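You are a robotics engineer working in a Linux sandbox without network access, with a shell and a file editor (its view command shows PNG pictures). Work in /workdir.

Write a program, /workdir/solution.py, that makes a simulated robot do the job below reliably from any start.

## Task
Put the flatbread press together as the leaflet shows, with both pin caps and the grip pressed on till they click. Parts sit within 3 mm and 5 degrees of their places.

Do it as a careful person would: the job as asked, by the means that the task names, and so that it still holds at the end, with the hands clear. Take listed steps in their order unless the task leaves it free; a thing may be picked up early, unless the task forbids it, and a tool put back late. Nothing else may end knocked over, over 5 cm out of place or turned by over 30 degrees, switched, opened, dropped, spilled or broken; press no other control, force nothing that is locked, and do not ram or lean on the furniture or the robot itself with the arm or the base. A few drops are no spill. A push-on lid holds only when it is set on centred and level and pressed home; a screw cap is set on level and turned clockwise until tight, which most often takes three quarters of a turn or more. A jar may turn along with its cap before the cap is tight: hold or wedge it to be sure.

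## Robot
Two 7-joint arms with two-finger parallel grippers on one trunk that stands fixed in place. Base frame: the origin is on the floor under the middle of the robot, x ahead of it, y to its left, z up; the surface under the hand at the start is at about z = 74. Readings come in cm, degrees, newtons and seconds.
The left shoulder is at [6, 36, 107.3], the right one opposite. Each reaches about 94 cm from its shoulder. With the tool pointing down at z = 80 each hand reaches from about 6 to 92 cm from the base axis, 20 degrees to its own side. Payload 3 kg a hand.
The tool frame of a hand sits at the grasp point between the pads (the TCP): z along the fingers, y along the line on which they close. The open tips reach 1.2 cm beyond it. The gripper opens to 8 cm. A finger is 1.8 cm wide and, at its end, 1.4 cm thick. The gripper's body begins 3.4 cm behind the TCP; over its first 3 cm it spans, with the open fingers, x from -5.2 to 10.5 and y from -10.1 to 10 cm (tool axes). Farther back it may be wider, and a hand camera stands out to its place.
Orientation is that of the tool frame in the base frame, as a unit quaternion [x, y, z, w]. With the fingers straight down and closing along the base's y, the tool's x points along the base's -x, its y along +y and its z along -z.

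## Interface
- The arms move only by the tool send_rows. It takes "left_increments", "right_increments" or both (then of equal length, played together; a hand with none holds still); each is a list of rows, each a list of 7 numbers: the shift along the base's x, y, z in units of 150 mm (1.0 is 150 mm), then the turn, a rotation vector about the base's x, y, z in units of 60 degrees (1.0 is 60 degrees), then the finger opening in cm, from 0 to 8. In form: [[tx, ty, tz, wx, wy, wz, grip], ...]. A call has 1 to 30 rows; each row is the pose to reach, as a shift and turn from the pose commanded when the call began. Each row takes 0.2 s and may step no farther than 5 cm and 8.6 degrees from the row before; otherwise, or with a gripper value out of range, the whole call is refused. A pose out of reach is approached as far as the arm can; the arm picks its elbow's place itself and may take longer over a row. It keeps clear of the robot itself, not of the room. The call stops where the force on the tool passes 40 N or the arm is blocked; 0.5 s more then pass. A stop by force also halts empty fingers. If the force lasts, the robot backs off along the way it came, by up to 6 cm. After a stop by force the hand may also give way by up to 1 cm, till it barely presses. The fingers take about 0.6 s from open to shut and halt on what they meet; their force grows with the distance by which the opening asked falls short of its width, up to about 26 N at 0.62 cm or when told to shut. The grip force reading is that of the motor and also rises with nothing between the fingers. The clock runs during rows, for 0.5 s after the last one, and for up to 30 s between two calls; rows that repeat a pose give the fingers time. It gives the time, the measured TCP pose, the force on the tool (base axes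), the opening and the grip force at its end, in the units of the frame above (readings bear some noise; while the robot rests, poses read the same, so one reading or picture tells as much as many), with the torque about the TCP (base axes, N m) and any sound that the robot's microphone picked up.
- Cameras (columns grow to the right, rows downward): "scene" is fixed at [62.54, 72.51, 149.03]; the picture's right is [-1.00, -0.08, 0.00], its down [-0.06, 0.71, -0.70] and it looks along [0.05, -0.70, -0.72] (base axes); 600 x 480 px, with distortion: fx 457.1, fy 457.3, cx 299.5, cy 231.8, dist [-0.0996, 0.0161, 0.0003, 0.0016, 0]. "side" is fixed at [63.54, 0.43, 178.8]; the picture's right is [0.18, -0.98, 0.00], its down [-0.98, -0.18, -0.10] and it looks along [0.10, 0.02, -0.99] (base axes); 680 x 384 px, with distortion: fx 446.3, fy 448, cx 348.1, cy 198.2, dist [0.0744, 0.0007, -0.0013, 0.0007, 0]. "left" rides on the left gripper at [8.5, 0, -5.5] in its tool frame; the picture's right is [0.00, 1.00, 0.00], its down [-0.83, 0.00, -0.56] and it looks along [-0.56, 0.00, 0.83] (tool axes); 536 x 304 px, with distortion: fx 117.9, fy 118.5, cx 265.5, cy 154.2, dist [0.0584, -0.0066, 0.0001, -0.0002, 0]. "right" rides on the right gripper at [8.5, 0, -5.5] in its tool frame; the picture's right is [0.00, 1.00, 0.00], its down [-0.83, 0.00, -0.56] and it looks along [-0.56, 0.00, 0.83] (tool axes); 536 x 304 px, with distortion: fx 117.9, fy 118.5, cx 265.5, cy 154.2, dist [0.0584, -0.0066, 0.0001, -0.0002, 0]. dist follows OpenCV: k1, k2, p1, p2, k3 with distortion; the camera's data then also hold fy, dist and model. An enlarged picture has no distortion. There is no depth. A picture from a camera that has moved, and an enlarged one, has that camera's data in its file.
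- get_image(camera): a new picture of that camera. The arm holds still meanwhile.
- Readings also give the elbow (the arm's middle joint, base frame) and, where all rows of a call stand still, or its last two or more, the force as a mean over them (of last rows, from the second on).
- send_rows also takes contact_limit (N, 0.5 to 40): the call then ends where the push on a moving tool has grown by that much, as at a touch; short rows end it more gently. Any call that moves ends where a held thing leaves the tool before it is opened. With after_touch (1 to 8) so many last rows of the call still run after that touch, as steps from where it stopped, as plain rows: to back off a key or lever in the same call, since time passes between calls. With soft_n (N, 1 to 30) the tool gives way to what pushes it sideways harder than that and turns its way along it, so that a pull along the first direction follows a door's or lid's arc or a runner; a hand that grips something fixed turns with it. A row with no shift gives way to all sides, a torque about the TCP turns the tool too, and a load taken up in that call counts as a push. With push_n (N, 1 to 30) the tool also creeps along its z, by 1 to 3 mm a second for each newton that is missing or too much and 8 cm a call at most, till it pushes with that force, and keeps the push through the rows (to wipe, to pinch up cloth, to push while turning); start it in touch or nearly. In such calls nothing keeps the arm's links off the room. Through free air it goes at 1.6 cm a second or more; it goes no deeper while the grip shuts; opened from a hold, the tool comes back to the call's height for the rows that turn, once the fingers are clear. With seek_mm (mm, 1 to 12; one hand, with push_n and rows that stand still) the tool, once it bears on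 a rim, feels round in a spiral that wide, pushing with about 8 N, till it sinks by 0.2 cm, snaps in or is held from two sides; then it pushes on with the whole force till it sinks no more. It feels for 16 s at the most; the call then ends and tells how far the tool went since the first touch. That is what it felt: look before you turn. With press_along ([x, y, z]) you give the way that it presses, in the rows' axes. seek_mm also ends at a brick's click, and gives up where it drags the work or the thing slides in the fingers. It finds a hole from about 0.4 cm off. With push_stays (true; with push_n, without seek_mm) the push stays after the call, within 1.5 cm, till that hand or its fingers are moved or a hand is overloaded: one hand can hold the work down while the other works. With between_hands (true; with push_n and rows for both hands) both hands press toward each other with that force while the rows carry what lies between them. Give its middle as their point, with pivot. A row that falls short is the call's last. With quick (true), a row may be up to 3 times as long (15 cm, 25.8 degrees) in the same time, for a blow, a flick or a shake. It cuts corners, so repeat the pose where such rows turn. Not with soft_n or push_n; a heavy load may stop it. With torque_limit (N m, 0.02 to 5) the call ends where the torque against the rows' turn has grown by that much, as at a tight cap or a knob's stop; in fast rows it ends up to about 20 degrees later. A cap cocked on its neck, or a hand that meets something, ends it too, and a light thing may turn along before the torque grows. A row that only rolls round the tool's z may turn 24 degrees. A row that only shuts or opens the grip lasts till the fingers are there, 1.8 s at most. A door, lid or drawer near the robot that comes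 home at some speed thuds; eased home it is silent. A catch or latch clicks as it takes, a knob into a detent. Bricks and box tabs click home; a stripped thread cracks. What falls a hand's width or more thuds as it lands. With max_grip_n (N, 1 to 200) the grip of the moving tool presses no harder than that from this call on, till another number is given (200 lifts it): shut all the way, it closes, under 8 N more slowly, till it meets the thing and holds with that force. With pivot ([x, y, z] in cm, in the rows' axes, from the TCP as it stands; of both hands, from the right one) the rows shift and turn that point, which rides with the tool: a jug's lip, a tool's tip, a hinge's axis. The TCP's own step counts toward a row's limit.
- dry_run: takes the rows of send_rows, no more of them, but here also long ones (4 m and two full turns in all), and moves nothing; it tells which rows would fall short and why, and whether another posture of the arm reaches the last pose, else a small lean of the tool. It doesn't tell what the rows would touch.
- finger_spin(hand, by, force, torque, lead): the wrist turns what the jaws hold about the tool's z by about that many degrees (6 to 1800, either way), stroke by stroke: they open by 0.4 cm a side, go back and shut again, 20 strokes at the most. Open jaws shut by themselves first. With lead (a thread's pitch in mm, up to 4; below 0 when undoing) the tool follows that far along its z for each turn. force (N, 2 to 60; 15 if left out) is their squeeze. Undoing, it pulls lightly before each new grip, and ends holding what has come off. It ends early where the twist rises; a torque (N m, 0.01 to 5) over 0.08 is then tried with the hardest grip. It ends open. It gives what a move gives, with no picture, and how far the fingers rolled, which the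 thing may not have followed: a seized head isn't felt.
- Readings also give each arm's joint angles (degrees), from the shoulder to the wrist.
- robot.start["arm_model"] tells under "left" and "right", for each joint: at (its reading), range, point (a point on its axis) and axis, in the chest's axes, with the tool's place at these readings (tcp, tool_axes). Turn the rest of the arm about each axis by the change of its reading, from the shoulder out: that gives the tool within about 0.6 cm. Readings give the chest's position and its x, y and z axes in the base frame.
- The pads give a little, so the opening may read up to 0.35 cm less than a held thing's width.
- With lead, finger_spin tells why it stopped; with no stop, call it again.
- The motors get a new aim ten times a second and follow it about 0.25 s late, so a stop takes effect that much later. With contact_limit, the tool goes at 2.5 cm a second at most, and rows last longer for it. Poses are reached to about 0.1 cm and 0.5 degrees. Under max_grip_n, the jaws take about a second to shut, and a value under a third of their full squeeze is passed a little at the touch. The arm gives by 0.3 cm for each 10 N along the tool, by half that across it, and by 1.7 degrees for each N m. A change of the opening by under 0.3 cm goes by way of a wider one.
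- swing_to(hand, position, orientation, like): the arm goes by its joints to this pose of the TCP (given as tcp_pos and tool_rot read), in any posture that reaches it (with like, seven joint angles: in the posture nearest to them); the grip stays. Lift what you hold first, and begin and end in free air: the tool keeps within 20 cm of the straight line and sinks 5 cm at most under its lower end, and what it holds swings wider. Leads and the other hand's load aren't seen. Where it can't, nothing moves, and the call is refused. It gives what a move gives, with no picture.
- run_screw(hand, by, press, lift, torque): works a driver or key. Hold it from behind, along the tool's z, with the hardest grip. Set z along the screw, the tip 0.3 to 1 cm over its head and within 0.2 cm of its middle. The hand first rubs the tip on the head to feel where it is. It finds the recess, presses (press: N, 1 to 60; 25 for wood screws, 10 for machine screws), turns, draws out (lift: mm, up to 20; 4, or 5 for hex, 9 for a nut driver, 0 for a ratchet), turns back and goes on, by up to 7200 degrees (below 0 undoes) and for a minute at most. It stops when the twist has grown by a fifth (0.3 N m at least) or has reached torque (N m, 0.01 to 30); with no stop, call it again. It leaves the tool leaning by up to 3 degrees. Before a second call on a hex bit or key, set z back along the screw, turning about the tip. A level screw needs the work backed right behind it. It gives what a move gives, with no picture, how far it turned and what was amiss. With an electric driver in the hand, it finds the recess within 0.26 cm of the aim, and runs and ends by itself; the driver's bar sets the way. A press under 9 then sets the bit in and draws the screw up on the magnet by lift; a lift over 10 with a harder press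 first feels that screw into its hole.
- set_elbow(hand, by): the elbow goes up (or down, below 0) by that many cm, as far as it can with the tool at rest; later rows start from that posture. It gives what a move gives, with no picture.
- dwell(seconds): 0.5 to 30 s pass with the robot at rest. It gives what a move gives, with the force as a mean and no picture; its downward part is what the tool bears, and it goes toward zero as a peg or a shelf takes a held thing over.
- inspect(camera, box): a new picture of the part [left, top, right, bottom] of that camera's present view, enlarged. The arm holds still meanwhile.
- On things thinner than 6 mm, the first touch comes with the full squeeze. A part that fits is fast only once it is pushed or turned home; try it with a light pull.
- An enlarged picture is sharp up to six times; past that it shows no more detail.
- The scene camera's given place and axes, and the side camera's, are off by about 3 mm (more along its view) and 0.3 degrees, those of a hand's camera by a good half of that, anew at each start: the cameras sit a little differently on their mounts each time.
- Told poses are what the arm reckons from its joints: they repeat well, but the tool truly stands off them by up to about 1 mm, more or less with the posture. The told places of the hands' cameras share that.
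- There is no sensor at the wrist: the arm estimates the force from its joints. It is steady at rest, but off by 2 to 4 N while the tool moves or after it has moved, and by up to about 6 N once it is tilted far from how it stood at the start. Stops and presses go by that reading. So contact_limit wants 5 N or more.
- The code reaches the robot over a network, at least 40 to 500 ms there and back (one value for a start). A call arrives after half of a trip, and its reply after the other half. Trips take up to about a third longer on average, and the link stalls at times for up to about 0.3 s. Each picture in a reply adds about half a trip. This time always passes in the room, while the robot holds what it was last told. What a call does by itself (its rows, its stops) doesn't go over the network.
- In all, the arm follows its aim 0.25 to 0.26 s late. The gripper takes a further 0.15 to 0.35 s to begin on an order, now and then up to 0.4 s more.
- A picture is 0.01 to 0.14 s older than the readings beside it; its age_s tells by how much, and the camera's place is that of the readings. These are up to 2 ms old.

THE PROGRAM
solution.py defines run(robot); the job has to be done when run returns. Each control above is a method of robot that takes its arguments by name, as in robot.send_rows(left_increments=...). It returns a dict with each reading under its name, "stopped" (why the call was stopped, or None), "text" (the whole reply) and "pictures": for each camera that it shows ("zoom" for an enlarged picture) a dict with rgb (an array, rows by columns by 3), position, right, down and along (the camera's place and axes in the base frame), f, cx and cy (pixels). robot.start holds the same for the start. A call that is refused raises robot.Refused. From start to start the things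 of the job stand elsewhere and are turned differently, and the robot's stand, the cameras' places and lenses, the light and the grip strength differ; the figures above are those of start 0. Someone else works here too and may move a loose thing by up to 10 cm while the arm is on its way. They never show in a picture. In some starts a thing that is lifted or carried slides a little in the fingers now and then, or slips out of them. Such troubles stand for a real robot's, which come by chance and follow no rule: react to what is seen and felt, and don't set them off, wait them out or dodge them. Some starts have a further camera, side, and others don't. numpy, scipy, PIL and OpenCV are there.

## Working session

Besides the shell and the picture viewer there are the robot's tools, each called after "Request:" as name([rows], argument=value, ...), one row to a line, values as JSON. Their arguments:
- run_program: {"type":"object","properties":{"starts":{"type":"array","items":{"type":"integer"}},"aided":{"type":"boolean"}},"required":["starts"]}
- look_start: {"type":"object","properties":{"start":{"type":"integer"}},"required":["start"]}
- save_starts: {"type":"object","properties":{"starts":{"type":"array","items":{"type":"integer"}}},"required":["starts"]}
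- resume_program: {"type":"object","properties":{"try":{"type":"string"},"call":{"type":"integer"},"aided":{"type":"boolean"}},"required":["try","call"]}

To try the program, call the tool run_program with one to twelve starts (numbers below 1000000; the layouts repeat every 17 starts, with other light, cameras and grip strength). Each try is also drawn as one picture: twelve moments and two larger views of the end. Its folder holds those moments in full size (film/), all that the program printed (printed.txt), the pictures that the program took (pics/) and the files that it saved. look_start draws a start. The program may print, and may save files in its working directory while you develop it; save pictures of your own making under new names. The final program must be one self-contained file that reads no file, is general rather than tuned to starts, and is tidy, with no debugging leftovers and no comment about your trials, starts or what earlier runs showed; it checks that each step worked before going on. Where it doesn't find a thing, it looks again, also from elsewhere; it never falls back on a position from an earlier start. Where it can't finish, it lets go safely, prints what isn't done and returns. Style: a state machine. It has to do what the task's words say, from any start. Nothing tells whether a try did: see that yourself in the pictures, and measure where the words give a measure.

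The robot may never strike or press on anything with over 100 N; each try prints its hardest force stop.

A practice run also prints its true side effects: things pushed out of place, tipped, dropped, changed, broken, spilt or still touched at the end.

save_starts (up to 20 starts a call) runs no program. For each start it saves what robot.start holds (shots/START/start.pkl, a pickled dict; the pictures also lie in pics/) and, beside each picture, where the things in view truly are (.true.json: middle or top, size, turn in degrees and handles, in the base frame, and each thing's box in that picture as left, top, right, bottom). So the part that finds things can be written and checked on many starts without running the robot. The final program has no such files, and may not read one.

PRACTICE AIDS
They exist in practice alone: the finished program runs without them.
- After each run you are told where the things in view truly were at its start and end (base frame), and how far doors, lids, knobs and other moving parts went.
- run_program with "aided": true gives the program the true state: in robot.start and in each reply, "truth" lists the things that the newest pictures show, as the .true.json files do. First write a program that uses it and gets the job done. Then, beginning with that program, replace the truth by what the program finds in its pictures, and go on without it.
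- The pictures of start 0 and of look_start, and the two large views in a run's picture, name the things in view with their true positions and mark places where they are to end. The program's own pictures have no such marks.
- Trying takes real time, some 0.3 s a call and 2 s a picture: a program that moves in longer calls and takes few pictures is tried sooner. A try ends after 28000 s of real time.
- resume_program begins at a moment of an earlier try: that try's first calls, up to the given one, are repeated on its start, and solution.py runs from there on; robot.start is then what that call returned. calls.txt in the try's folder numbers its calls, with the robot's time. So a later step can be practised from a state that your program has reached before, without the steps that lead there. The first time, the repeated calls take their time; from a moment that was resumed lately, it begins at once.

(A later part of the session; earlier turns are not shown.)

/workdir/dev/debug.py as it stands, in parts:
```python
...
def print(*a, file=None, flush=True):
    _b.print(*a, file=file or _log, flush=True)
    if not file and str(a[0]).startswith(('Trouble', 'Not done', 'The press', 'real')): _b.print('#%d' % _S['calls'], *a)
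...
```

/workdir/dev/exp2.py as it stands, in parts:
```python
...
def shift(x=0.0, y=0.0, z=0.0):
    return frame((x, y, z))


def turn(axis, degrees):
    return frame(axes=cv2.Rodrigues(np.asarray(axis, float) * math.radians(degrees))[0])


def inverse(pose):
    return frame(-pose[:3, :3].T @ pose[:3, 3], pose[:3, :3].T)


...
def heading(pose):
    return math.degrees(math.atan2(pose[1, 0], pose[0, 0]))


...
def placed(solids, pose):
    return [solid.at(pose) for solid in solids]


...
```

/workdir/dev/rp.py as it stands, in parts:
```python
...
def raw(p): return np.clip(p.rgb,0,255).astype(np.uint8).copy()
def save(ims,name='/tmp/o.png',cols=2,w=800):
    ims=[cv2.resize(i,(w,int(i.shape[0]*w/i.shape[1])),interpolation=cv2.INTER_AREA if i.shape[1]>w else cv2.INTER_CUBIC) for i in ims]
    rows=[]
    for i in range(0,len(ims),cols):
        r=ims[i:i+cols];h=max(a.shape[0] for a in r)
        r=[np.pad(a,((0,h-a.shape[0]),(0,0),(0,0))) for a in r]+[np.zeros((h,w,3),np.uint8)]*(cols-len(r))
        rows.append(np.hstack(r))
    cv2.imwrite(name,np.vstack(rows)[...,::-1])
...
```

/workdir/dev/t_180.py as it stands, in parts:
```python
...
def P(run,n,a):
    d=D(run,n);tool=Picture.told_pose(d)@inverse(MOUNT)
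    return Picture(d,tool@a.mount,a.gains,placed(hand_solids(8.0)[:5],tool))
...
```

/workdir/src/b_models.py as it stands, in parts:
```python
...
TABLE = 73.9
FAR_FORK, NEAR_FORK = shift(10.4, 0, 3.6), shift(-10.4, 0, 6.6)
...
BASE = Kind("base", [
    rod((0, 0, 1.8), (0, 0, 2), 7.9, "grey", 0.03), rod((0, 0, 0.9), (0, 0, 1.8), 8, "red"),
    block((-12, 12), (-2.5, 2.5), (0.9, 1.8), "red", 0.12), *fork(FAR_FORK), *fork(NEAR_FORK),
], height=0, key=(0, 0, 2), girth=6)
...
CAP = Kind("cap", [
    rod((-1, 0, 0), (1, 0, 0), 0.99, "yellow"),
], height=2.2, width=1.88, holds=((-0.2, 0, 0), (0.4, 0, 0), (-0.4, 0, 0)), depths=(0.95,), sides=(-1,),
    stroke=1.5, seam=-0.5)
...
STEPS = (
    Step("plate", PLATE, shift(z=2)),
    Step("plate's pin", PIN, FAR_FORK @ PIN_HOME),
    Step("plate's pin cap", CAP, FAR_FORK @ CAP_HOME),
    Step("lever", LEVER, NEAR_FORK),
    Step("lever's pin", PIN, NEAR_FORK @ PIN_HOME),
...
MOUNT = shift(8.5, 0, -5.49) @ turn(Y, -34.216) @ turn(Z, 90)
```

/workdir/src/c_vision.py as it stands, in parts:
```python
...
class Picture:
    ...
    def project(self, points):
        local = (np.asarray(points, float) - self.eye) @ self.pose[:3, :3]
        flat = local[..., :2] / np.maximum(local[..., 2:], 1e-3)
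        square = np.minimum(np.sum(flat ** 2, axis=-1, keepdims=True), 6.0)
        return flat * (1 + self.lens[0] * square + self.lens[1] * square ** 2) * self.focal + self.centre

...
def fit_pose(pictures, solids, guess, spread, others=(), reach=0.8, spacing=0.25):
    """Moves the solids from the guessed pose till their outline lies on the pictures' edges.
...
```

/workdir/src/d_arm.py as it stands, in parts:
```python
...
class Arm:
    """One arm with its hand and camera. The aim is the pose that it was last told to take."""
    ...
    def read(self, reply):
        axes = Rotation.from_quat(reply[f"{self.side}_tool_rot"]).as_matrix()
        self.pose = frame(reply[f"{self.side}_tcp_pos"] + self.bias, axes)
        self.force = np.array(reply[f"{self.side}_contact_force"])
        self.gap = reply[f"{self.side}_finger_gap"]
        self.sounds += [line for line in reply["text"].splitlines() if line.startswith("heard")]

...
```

Request:
run_program(starts=[194,195,196,197,198,199,200,201,202,203,204,205])

```text
start 194: the program ran to its end; ended at 379 s after 231 calls; force stops 0; side effects: none; picture: runs/043_start194/film.png
truly, at the start (base frame, cm): press plate middle [66.6, 28.5, 76.0], turned -3.0 degrees; press lever middle [69.6, -13.6, 77.0], turned -77.0 degrees; hinge pin middle [70.4, -25.7, 77.0], turned -82.0 degrees; hinge pin middle [63.1, -27.4, 77.0], turned -82.0 degrees; pin cap middle [81.3, 19.5, 76.6], turned 90.0 degrees; pin cap middle [81.2, 26.5, 76.6], turned 90.0 degrees; lever grip middle [78.9, -21.7, 77.0], turned -77.0 degrees; parts board middle [71.1, -20.9, 75.5], turned -77.0 degrees; press base middle [72.0, 3.5, 77.8], turned -90.0 degrees
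truly, at the end (base frame, cm): press plate middle [73.8, 3.5, 78.0], turned -90.0 degrees; press lever middle [71.5, 3.5, 80.6], turned -90.0 degrees; hinge pin middle [82.4, 3.4, 77.5], turned -180.0 degrees; hinge pin middle [61.6, 3.4, 80.5], turned -179.0 degrees; pin cap middle [61.6, 7.2, 80.5], turned 0.0 degrees; pin cap middle [82.4, 7.2, 77.5], turned 180.0 degrees; lever grip middle [82.0, 3.5, 80.6], turned -90.0 degrees; parts board middle [71.1, -21.0, 75.5], turned -77.0 degrees; cap rest middle [81.3, 23.0, 75.1], turned -90.0 degrees; press base middle [72.0, 3.5, 77.8], turned -90.0 degrees
The plate is in place.
The plate's pin is in place.
The plate's pin cap is in place.
The lever is in place.
The lever's pin is in place.
The lever's pin cap is in place.
The grip is in place.
The press is put together.

start 195: the program ran to its end; ended at 538 s after 296 calls; force stops 0; side effects: none; picture: runs/043_start195/film.png
truly, at the start (base frame, cm): press plate middle [66.9, 27.6, 76.0], turned 126.0 degrees; press lever middle [76.5, -14.9, 77.0], turned -109.0 degrees; hinge pin middle [70.7, -25.6, 77.0], turned -114.0 degrees; hinge pin middle [63.6, -23.2, 77.0], turned -114.0 degrees; pin cap middle [84.8, 23.5, 76.6], turned 85.0 degrees; pin cap middle [85.4, 30.5, 76.6], turned 85.0 degrees; lever grip middle [80.1, -26.7, 77.0], turned -109.0 degrees; parts board middle [73.8, -21.9, 75.5], turned -109.0 degrees; press base middle [72.0, 3.5, 77.8], turned -90.0 degrees; cap rest middle [85.1, 27.0, 75.1], turned -95.0 degrees
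truly, at the end (base frame, cm): press plate middle [73.8, 3.6, 78.0], turned -90.0 degrees; press lever middle [71.5, 3.5, 80.6], turned -90.0 degrees; hinge pin middle [61.6, 3.4, 80.5], turned 0.0 degrees; hinge pin middle [82.4, 3.3, 77.5], turned 180.0 degrees; pin cap middle [61.6, 7.2, 80.5], turned 0.0 degrees; pin cap middle [82.4, 7.1, 77.5], turned 175.0 degrees; lever grip middle [82.0, 3.5, 80.6], turned -90.0 degrees; parts board middle [73.8, -21.9, 75.5], turned -109.0 degrees; cap rest middle [84.8, 27.0, 75.1], turned -96.0 degrees; press base middle [72.0, 3.5, 77.8], turned -90.0 degrees
Trouble: the fingers closed to 0.0 cm, which is not the plate.
Trouble: the plate slipped out of the fingers.
Trouble: the plate slipped out of the fingers.
The plate is in place.
The plate's pin is in place.
The plate's pin cap is in place.
The lever is in place.
The lever's pin is in place.
The lever's pin cap is in place.
The grip is in place.
The press is put together.

start 196: the program ran to its end; ended at 433 s after 214 calls; force stops 0; side effects: none; picture: runs/043_start196/film.png
truly, at the start (base frame, cm): press plate middle [69.2, 30.1, 76.0], turned 6.0 degrees; press lever middle [74.1, -19.8, 77.0], turned -105.0 degrees; hinge pin middle [69.1, -31.0, 77.0], turned -110.0 degrees; hinge pin middle [61.8, -29.1, 77.0], turned -110.0 degrees; pin cap middle [83.5, 13.8, 76.6], turned 84.0 degrees; pin cap middle [84.3, 20.7, 76.6], turned 84.0 degrees; lever grip middle [78.6, -31.4, 77.0], turned -105.0 degrees; parts board middle [72.0, -27.0, 75.5], turned -105.0 degrees; cap rest middle [83.9, 17.3, 75.1], turned -96.0 degrees; press base middle [72.0, -1.5, 77.8], turned -90.0 degrees
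truly, at the end (base frame, cm): press plate middle [73.7, -1.4, 78.0], turned -90.0 degrees; press lever middle [71.5, -1.5, 80.6], turned -90.0 degrees; hinge pin middle [82.4, -1.7, 77.5], turned -180.0 degrees; hinge pin middle [61.6, -1.7, 80.5], turned 0.0 degrees; pin cap middle [82.4, 2.1, 77.5], turned -180.0 degrees; pin cap middle [61.6, 2.1, 80.5], turned 0.0 degrees; lever grip middle [82.0, -1.5, 80.6], turned -90.0 degrees; parts board middle [72.0, -27.1, 75.5], turned -105.0 degrees; cap rest middle [84.0, 17.2, 75.1], turned -96.0 degrees
The plate is in place.
The plate's pin is in place.
The plate's pin cap is in place.
The lever is in place.
The lever's pin is in place.
The lever's pin cap is in place.
The grip is in place.
The press is put together.

start 197: the program ran to its end; ended at 415 s after 262 calls; force stops 0; side effects: none; picture: runs/043_start197/film.png
truly, at the start (base frame, cm): press plate middle [67.6, 39.0, 76.0], turned 71.0 degrees; press lever middle [74.5, -5.6, 77.0], turned -90.0 degrees; hinge pin middle [72.5, -17.6, 77.0], turned -96.0 degrees; hinge pin middle [65.0, -17.5, 77.0], turned -96.0 degrees; pin cap middle [85.4, 33.2, 76.6], turned 87.0 degrees; pin cap middle [85.8, 40.2, 76.6], turned 87.0 degrees; lever grip middle [81.8, -15.6, 77.0], turned -90.0 degrees; parts board middle [74.3, -13.1, 75.5], turned -90.0 degrees; press base middle [72.0, 13.5, 77.8], turned -90.0 degrees
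truly, at the end (base frame, cm): press plate middle [73.7, 13.5, 78.0], turned -90.0 degrees; press lever middle [71.5, 13.5, 80.6], turned -90.0 degrees; hinge pin middle [61.6, 13.3, 80.5], turned 0.0 degrees; hinge pin middle [82.4, 13.3, 77.5], turned -2.0 degrees; pin cap middle [82.4, 17.1, 77.5], turned 0.0 degrees; pin cap middle [61.6, 17.1, 80.5], turned 0.0 degrees; lever grip middle [82.0, 13.5, 80.6], turned -90.0 degrees; cap rest middle [85.5, 36.7, 75.1], turned -93.0 degrees; press base middle [72.0, 13.5, 77.8], turned -90.0 degrees; parts board middle [74.3, -13.0, 75.5], turned -90.0 degrees
The plate is in place.
The plate's pin is in place.
The plate's pin cap is in place.
The lever is in place.
The lever's pin is in place.
The lever's pin cap is in place.
The grip is in place.
The press is put together.

start 198: the program ran to its end; ended at 364 s after 221 calls; force stops 0; side effects: none; picture: runs/043_start198/film.png
truly, at the start (base frame, cm): press plate middle [67.2, 26.3, 76.0], turned -45.0 degrees; press lever middle [71.0, -23.0, 77.0], turned -94.0 degrees; hinge pin middle [68.2, -34.9, 77.0], turned -99.0 degrees; hinge pin middle [60.7, -34.4, 77.0], turned -99.0 degrees; pin cap middle [84.6, 20.4, 76.6], turned 93.0 degrees; pin cap middle [84.3, 27.4, 76.6], turned 93.0 degrees; lever grip middle [77.6, -33.5, 77.0], turned -94.0 degrees; parts board middle [70.3, -30.5, 75.5], turned -94.0 degrees; press base middle [72.0, -1.5, 77.8], turned -90.0 degrees
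truly, at the end (base frame, cm): press plate middle [73.8, -1.5, 78.0], turned -90.0 degrees; press lever middle [71.5, -1.5, 80.6], turned -90.0 degrees; hinge pin middle [61.6, -1.6, 80.5], turned -2.0 degrees; hinge pin middle [82.4, -1.7, 77.5], turned 180.0 degrees; pin cap middle [61.6, 2.2, 80.5], turned 0.0 degrees; pin cap middle [82.4, 2.1, 77.5], turned 180.0 degrees; lever grip middle [82.0, -1.5, 80.6], turned -90.0 degrees; parts board middle [70.3, -30.4, 75.5], turned -94.0 degrees; cap rest middle [84.4, 23.9, 75.1], turned -88.0 degrees
The plate is in place.
The plate's pin is in place.
The plate's pin cap is in place.
The lever is in place.
The lever's pin is in place.
The lever's pin cap is in place.
The grip is in place.
The press is put together.

start 199: the program ran to its end; ended at 401 s after 251 calls; force stops 0; side effects: none; picture: runs/043_start199/film.png
truly, at the start (base frame, cm): press plate middle [67.0, 25.9, 76.0], turned -158.0 degrees; press lever middle [79.0, -16.6, 77.0], turned -103.0 degrees; hinge pin middle [74.4, -27.9, 77.0], turned -109.0 degrees; hinge pin middle [67.1, -26.2, 77.0], turned -109.0 degrees; pin cap middle [84.6, 17.3, 76.6], turned 103.0 degrees; pin cap middle [83.1, 24.1, 76.6], turned 103.0 degrees; lever grip middle [83.9, -28.0, 77.0], turned -103.0 degrees; cap rest middle [83.9, 20.7, 75.1], turned -77.0 degrees; press base middle [72.0, 3.5, 77.8], turned -90.0 degrees; parts board middle [77.1, -23.9, 75.5], turned -103.0 degrees
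truly, at the end (base frame, cm): press plate middle [73.8, 3.5, 78.0], turned -90.0 degrees; press lever middle [71.5, 3.4, 80.6], turned -90.0 degrees; hinge pin middle [61.6, 3.4, 80.5], turned -2.0 degrees; hinge pin middle [82.4, 3.3, 77.5], turned 180.0 degrees; pin cap middle [82.4, 7.1, 77.5], turned 179.0 degrees; pin cap middle [61.6, 7.2, 80.5], turned 0.0 degrees; lever grip middle [82.0, 3.4, 80.6], turned -90.0 degrees; parts board middle [77.1, -23.9, 75.5], turned -103.0 degrees; cap rest middle [84.0, 20.6, 75.1], turned -78.0 degrees; press base middle [72.0, 3.5, 77.8], turned -90.0 degrees
The plate is in place.
The plate's pin is in place.
The plate's pin cap is in place.
The lever is in place.
The lever's pin is in place.
The lever's pin cap is in place.
The grip is in place.
The press is put together.

start 200: the program ran to its end; ended at 378 s after 227 calls; force stops 0; side effects: none; picture: runs/043_start200/film.png
truly, at the start (base frame, cm): press plate middle [68.4, 36.4, 76.0], turned 162.0 degrees; press lever middle [72.6, -16.9, 77.0], turned -69.0 degrees; hinge pin middle [75.0, -28.8, 77.0], turned -75.0 degrees; hinge pin middle [68.0, -31.5, 77.0], turned -75.0 degrees; pin cap middle [83.1, 22.7, 76.6], turned 83.0 degrees; pin cap middle [83.9, 29.6, 76.6], turned 83.0 degrees; lever grip middle [82.9, -23.7, 77.0], turned -69.0 degrees; parts board middle [75.0, -24.0, 75.5], turned -69.0 degrees; press base middle [72.0, 3.5, 77.8], turned -90.0 degrees; top block middle [74.0, 93.5, 75.0], turned -90.0 degrees; cap bar middle [64.2, 105.5, 74.6], turned -90.0 degrees
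truly, at the end (base frame, cm): press plate middle [73.8, 3.5, 78.0], turned -90.0 degrees; press lever middle [71.5, 3.5, 80.6], turned -90.0 degrees; hinge pin middle [82.4, 3.3, 77.5], turned 180.0 degrees; hinge pin middle [61.6, 3.4, 80.5], turned -2.0 degrees; pin cap middle [61.6, 7.2, 80.5], turned 0.0 degrees; pin cap middle [82.4, 7.1, 77.5], turned 180.0 degrees; lever grip middle [82.0, 3.5, 80.6], turned -90.0 degrees; parts board middle [75.0, -24.1, 75.5], turned -70.0 degrees; cap rest middle [83.4, 26.1, 75.1], turned -97.0 degrees; press base middle [72.0, 3.5, 77.8], turned -90.0 degrees
The plate is in place.
The plate's pin is in place.
The plate's pin cap is in place.
The lever is in place.
The lever's pin is in place.
The lever's pin cap is in place.
The grip is in place.
The press is put together.

start 201: the program ran to its end; ended at 495 s after 241 calls; force stops 0; side effects: none; picture: runs/043_start201/film.png
truly, at the start (base frame, cm): press plate middle [68.8, 33.4, 76.0], turned -170.0 degrees; press lever middle [75.2, -15.7, 77.0], turned -64.0 degrees; hinge pin middle [78.8, -27.4, 77.0], turned -69.0 degrees; hinge pin middle [72.0, -30.7, 77.0], turned -69.0 degrees; pin cap middle [83.4, 26.3, 76.6], turned 64.0 degrees; pin cap middle [86.5, 32.6, 76.6], turned 64.0 degrees; lever grip middle [86.2, -21.5, 77.0], turned -64.0 degrees; parts board middle [78.3, -22.6, 75.5], turned -64.0 degrees; press base middle [72.0, 3.5, 77.8], turned -90.0 degrees; cap rest middle [84.9, 29.5, 75.1], turned -116.0 degrees
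truly, at the end (base frame, cm): press plate middle [73.7, 3.5, 78.0], turned -90.0 degrees; press lever middle [71.5, 3.5, 80.6], turned -90.0 degrees; hinge pin middle [82.4, 3.3, 77.6], turned -180.0 degrees; hinge pin middle [61.6, 3.4, 80.5], turned -1.0 degrees; pin cap middle [61.6, 7.2, 80.5], turned 0.0 degrees; pin cap middle [82.4, 7.1, 77.6], turned 0.0 degrees; lever grip middle [82.0, 3.5, 80.6], turned -90.0 degrees; parts board middle [78.4, -22.6, 75.5], turned -64.0 degrees; cap rest middle [84.9, 29.4, 75.1], turned -117.0 degrees; press base middle [72.0, 3.5, 77.8], turned -90.0 degrees
The plate is in place.
The plate's pin is in place.
The plate's pin cap is in place.
The lever is in place.
The lever's pin is in place.
The lever's pin cap is in place.
The grip is in place.
The press is put together.

start 202: the program ran to its end; ended at 425 s after 244 calls; force stops 0; side effects: none; picture: runs/043_start202/film.png
truly, at the start (base frame, cm): press plate middle [64.0, 26.9, 76.0], turned 122.0 degrees; press lever middle [76.6, -19.5, 77.0], turned -98.0 degrees; hinge pin middle [73.1, -31.2, 77.0], turned -103.0 degrees; hinge pin middle [65.6, -30.2, 77.0], turned -103.0 degrees; pin cap middle [85.1, 25.3, 76.6], turned 72.0 degrees; pin cap middle [87.3, 32.0, 76.6], turned 72.0 degrees; lever grip middle [82.5, -30.4, 77.0], turned -98.0 degrees; parts board middle [75.4, -26.9, 75.5], turned -98.0 degrees; press base middle [72.0, 3.5, 77.8], turned -90.0 degrees; cap rest middle [86.2, 28.7, 75.1], turned -108.0 degrees
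truly, at the end (base frame, cm): press plate middle [73.8, 3.5, 78.0], turned -90.0 degrees; press lever middle [71.5, 3.5, 80.6], turned -90.0 degrees; hinge pin middle [82.4, 3.3, 77.5], turned 180.0 degrees; hinge pin middle [61.6, 3.4, 80.5], turned -179.0 degrees; pin cap middle [82.4, 7.1, 77.5], turned 180.0 degrees; pin cap middle [61.6, 7.2, 80.5], turned 0.0 degrees; lever grip middle [82.0, 3.4, 80.6], turned -90.0 degrees; parts board middle [75.4, -26.9, 75.5], turned -98.0 degrees; cap rest middle [86.3, 28.7, 75.1], turned -108.0 degrees; press base middle [72.0, 3.5, 77.8], turned -90.0 degrees
The plate is in place.
The plate's pin is in place.
The plate's pin cap is in place.
The lever is in place.
The lever's pin is in place.
The lever's pin cap is in place.
The grip is in place.
The press is put together.

start 203: the program ran to its end; ended at 359 s after 229 calls; force stops 0; side effects: none; picture: runs/043_start203/film.png
truly, at the start (base frame, cm): press plate middle [66.6, 19.6, 76.0], turned -93.0 degrees; press lever middle [75.8, -17.3, 77.0], turned -102.0 degrees; hinge pin middle [71.4, -28.7, 77.0], turned -107.0 degrees; hinge pin middle [64.1, -27.2, 77.0], turned -107.0 degrees; pin cap middle [85.0, 15.6, 76.6], turned 97.0 degrees; pin cap middle [84.1, 22.5, 76.6], turned 97.0 degrees; lever grip middle [80.9, -28.6, 77.0], turned -102.0 degrees; press base middle [72.0, -1.5, 77.8], turned -90.0 degrees; parts board middle [74.0, -24.6, 75.5], turned -102.0 degrees; cap rest middle [84.5, 19.0, 75.1], turned -83.0 degrees
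truly, at the end (base frame, cm): press plate middle [73.8, -1.5, 78.0], turned -90.0 degrees; press lever middle [71.5, -1.5, 80.6], turned -90.0 degrees; hinge pin middle [61.6, -1.7, 80.5], turned -1.0 degrees; hinge pin middle [82.4, -1.7, 77.5], turned -180.0 degrees; pin cap middle [82.4, 2.1, 77.5], turned 180.0 degrees; pin cap middle [61.6, 2.1, 80.5], turned 0.0 degrees; lever grip middle [82.0, -1.5, 80.6], turned -90.0 degrees; parts board middle [74.1, -24.6, 75.5], turned -102.0 degrees; cap rest middle [84.7, 19.0, 75.1], turned -84.0 degrees
Trouble: the fingers closed to 0.0 cm, which is not the plate.
The plate is in place.
The plate's pin is in place.
The plate's pin cap is in place.
The lever is in place.
The lever's pin is in place.
The lever's pin cap is in place.
The grip is in place.
The press is put together.

start 204: the program ran to its end; ended at 444 s after 233 calls; force stops 0; side effects: none; picture: runs/043_start204/film.png
truly, at the start (base frame, cm): press plate middle [68.3, 33.1, 76.0], turned -96.0 degrees; press lever middle [79.2, -12.2, 77.0], turned -117.0 degrees; hinge pin middle [71.9, -22.0, 77.0], turned -123.0 degrees; hinge pin middle [65.2, -18.5, 77.0], turned -123.0 degrees; pin cap middle [83.2, 23.8, 76.6], turned 89.0 degrees; pin cap middle [83.3, 30.8, 76.6], turned 89.0 degrees; lever grip middle [81.1, -24.4, 77.0], turned -117.0 degrees; parts board middle [75.5, -18.7, 75.5], turned -117.0 degrees; press base middle [72.0, 8.5, 77.8], turned -90.0 degrees
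truly, at the end (base frame, cm): press plate middle [73.8, 8.5, 78.0], turned -90.0 degrees; press lever middle [71.5, 8.6, 80.6], turned -90.0 degrees; hinge pin middle [82.4, 8.3, 77.5], turned -180.0 degrees; hinge pin middle [61.6, 8.3, 80.5], turned -1.0 degrees; pin cap middle [61.6, 12.1, 80.5], turned 0.0 degrees; pin cap middle [82.4, 12.1, 77.5], turned 7.0 degrees; lever grip middle [82.0, 8.6, 80.6], turned -90.0 degrees; parts board middle [75.5, -18.7, 75.5], turned -117.0 degrees; cap rest middle [83.3, 27.3, 75.1], turned -91.0 degrees; press base middle [72.0, 8.5, 77.8], turned -90.0 degrees
The plate is in place.
The plate's pin is in place.
The plate's pin cap is in place.
The lever is in place.
The lever's pin is in place.
The lever's pin cap is in place.
The grip is in place.
The press is put together.

start 205: the program ran to its end; ended at 453 s after 260 calls; force stops 0; side effects: none; picture: runs/043_start205/film.png
truly, at the start (base frame, cm): press plate middle [65.0, 30.5, 76.0], turned 161.0 degrees; press lever middle [74.1, -13.5, 77.0], turned -68.0 degrees; hinge pin middle [76.8, -25.4, 77.0], turned -74.0 degrees; hinge pin middle [69.8, -28.2, 77.0], turned -74.0 degrees; pin cap middle [84.3, 31.6, 76.6], turned 109.0 degrees; pin cap middle [82.0, 38.2, 76.6], turned 109.0 degrees; lever grip middle [84.6, -20.1, 77.0], turned -68.0 degrees; press base middle [72.0, 8.5, 77.8], turned -90.0 degrees; cap rest middle [83.2, 34.9, 75.1], turned -71.0 degrees; parts board middle [76.7, -20.6, 75.5], turned -68.0 degrees
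truly, at the end (base frame, cm): press plate middle [73.8, 8.5, 78.0], turned -90.0 degrees; press lever middle [71.5, 8.5, 80.6], turned -90.0 degrees; hinge pin middle [82.4, 8.3, 77.5], turned -180.0 degrees; hinge pin middle [61.6, 8.3, 80.5], turned -2.0 degrees; pin cap middle [61.6, 12.1, 80.5], turned 0.0 degrees; pin cap middle [82.4, 12.1, 77.5], turned 180.0 degrees; lever grip middle [82.0, 8.5, 80.6], turned -90.0 degrees; cap rest middle [83.1, 34.8, 75.1], turned -72.0 degrees; parts board middle [76.7, -20.6, 75.5], turned -68.0 degrees; press base middle [72.0, 8.5, 77.8], turned -90.0 degrees
The plate is in place.
The plate's pin is in place.
The plate's pin cap is in place.
The lever is in place.
The lever's pin is in place.
The lever's pin cap is in place.
Trouble: the grip has shifted in the fingers.
The grip is in place.
The press is put together.
```

```bash
cd /workdir && cat > dev/t_cap.py <<'E'
src=open('/workdir/dev/t_180.py').read().split("if __name__")[0];exec(src)
ims=[]
for run,Yb in (('043_start204',8.5),('043_start195',3.5),('043_start205',8.5),('043_start194',3.5)):
    ns=sorted(int(os.path.basename(f)[:3]) for f in glob.glob(f'runs/{run}/pics/*_zoom.png'))
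    a=Arm.__new__(Arm);a.mount,a.gains=MOUNT,(1,1,1)
    pics=[P(run,n,a) for n in ns[-2:]]
    B=shift(72,Yb,TABLE)
    parts=lambda B,skip=():[s for i,st in enumerate(STEPS) if i not in skip for s in placed(st.kind.solids,B@st.home)]
    b=fit_pose(pics,BASE.solids,B,(0.5,0.5,0.3,0,0,2),parts(B),0.9,0.15);B=b.pose
    for i in (2,5):
        H=B@STEPS[i].home;oth=parts(B,(i,))+placed(BASE.solids,B);out=[]
        for start in (-7,0,7):
            f=fit_pose(pics,CAP.solids,H@turn(Z,start),(0.3,0.3,0.05,0,0,30),oth,0.4,0.08)
            out.append((round(heading(inverse(H)@f.pose),1),round(float(f.quality),2),f.seen))
        print(run,STEPS[i].name,'base q%.2f'%b.quality,'axis off (deg, quality, points):',out)
    p=pics[-1];c=p.project((B@STEPS[2].home)[:3,3]-(0,1.5,0)).astype(int);r=int(3.6*p.focal[0]/np.linalg.norm(p.eye-(B@FAR_FORK)[:3,3])*1.3)
    im=np.pad(raw(p),((r,r),(r,r),(0,0)));ims.append(im[max(c[1],0):c[1]+2*r,max(c[0],0):c[0]+2*r])
save([i for i in ims if i.size],'/tmp/caps.png',4,380)
E
python3 dev/t_cap.py; ls runs/043_start195/film runs/042_start192/film
```

```text
043_start204 plate's pin cap base q0.92 axis off (deg, quality, points): [(-1.7, 0.98, 168), (-1.7, 0.98, 168), (-1.6, 0.98, 168)]
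043_start204 lever's pin cap base q0.92 axis off (deg, quality, points): [(0.2, 0.98, 184), (0.2, 0.98, 184), (0.2, 0.98, 184)]
043_start195 plate's pin cap base q0.94 axis off (deg, quality, points): [(-1.3, 0.98, 171), (-1.4, 0.97, 171), (-1.3, 0.97, 171)]
043_start195 lever's pin cap base q0.94 axis off (deg, quality, points): [(-0.2, 0.96, 144), (-0.2, 0.96, 144), (-0.2, 0.96, 144)]
043_start205 plate's pin cap base q0.94 axis off (deg, quality, points): [(-0.1, 1.0, 172), (-0.1, 1.0, 172), (-0.1, 1.0, 172)]
043_start205 lever's pin cap base q0.94 axis off (deg, quality, points): [(0.7, 1.0, 167), (0.7, 1.0, 167), (0.7, 1.0, 167)]
043_start194 plate's pin cap base q0.96 axis off (deg, quality, points): [(0.1, 0.99, 216), (0.1, 0.99, 216), (0.1, 0.99, 216)]
043_start194 lever's pin cap base q0.96 axis off (deg, quality, points): [(1.9, 1.0, 211), (1.9, 1.0, 211), (1.8, 1.0, 212)]
runs/042_start192/film:
00_0s.png
01_39s.png
02_66s.png
03_83s.png
04_106s.png
05_125s.png
06_163s.png
07_195s.png
08_244s.png
09_288s.png
10_362s.png
11_411s.png

runs/043_start195/film:
00_0s.png
01_44s.png
02_68s.png
03_90s.png
04_131s.png
05_182s.png
06_228s.png
07_273s.png
08_322s.png
09_380s.png
10_472s.png
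11_538s.png
```

View /tmp/caps.png

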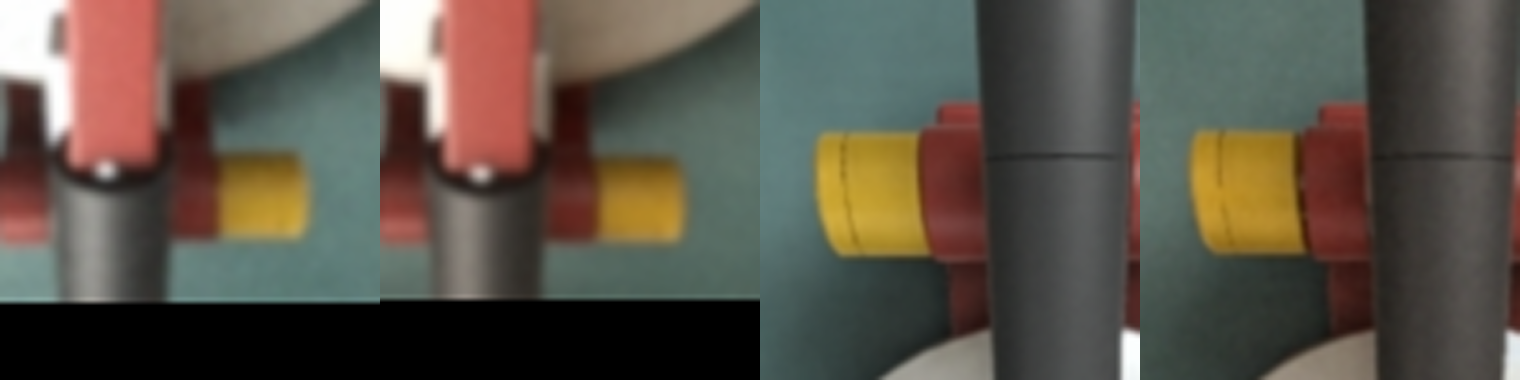

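View /workdir/runs/043_start195/film.png

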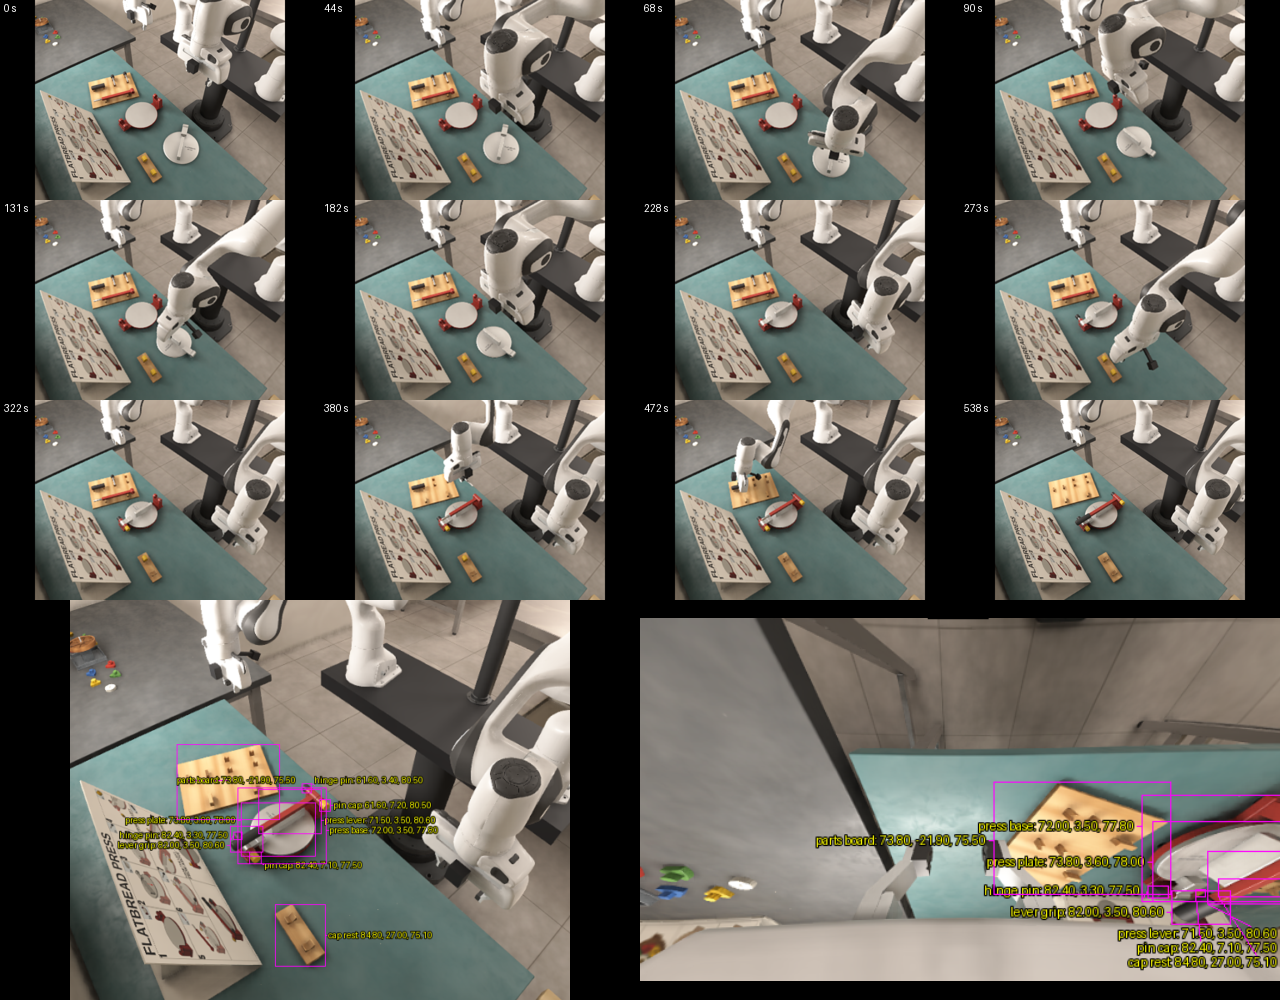

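```bash
cd /workdir && cmp solution.py runs/043_start205/solution.py && cmp solution.py runs/042_start180/solution.py && echo "final file = tried file"; grep -nE "open\(|truth|pickle|imwrite|imread|TODO|debug" solution.py; python3 -m py_compile solution.py && echo compiles; grep -h Trouble runs/04[23]_*/printed.txt | sort | uniq -c; grep -l "put together" runs/04[23]_*/printed.txt | wc -l
```

```text
final file = tried file
compiles
      2 Trouble: the fingers closed to 0.0 cm, which is not the plate.
      1 Trouble: the grip has shifted in the fingers.
      1 Trouble: the hand met something on its way down to the plate.
      3 Trouble: the plate slipped out of the fingers.
18
```

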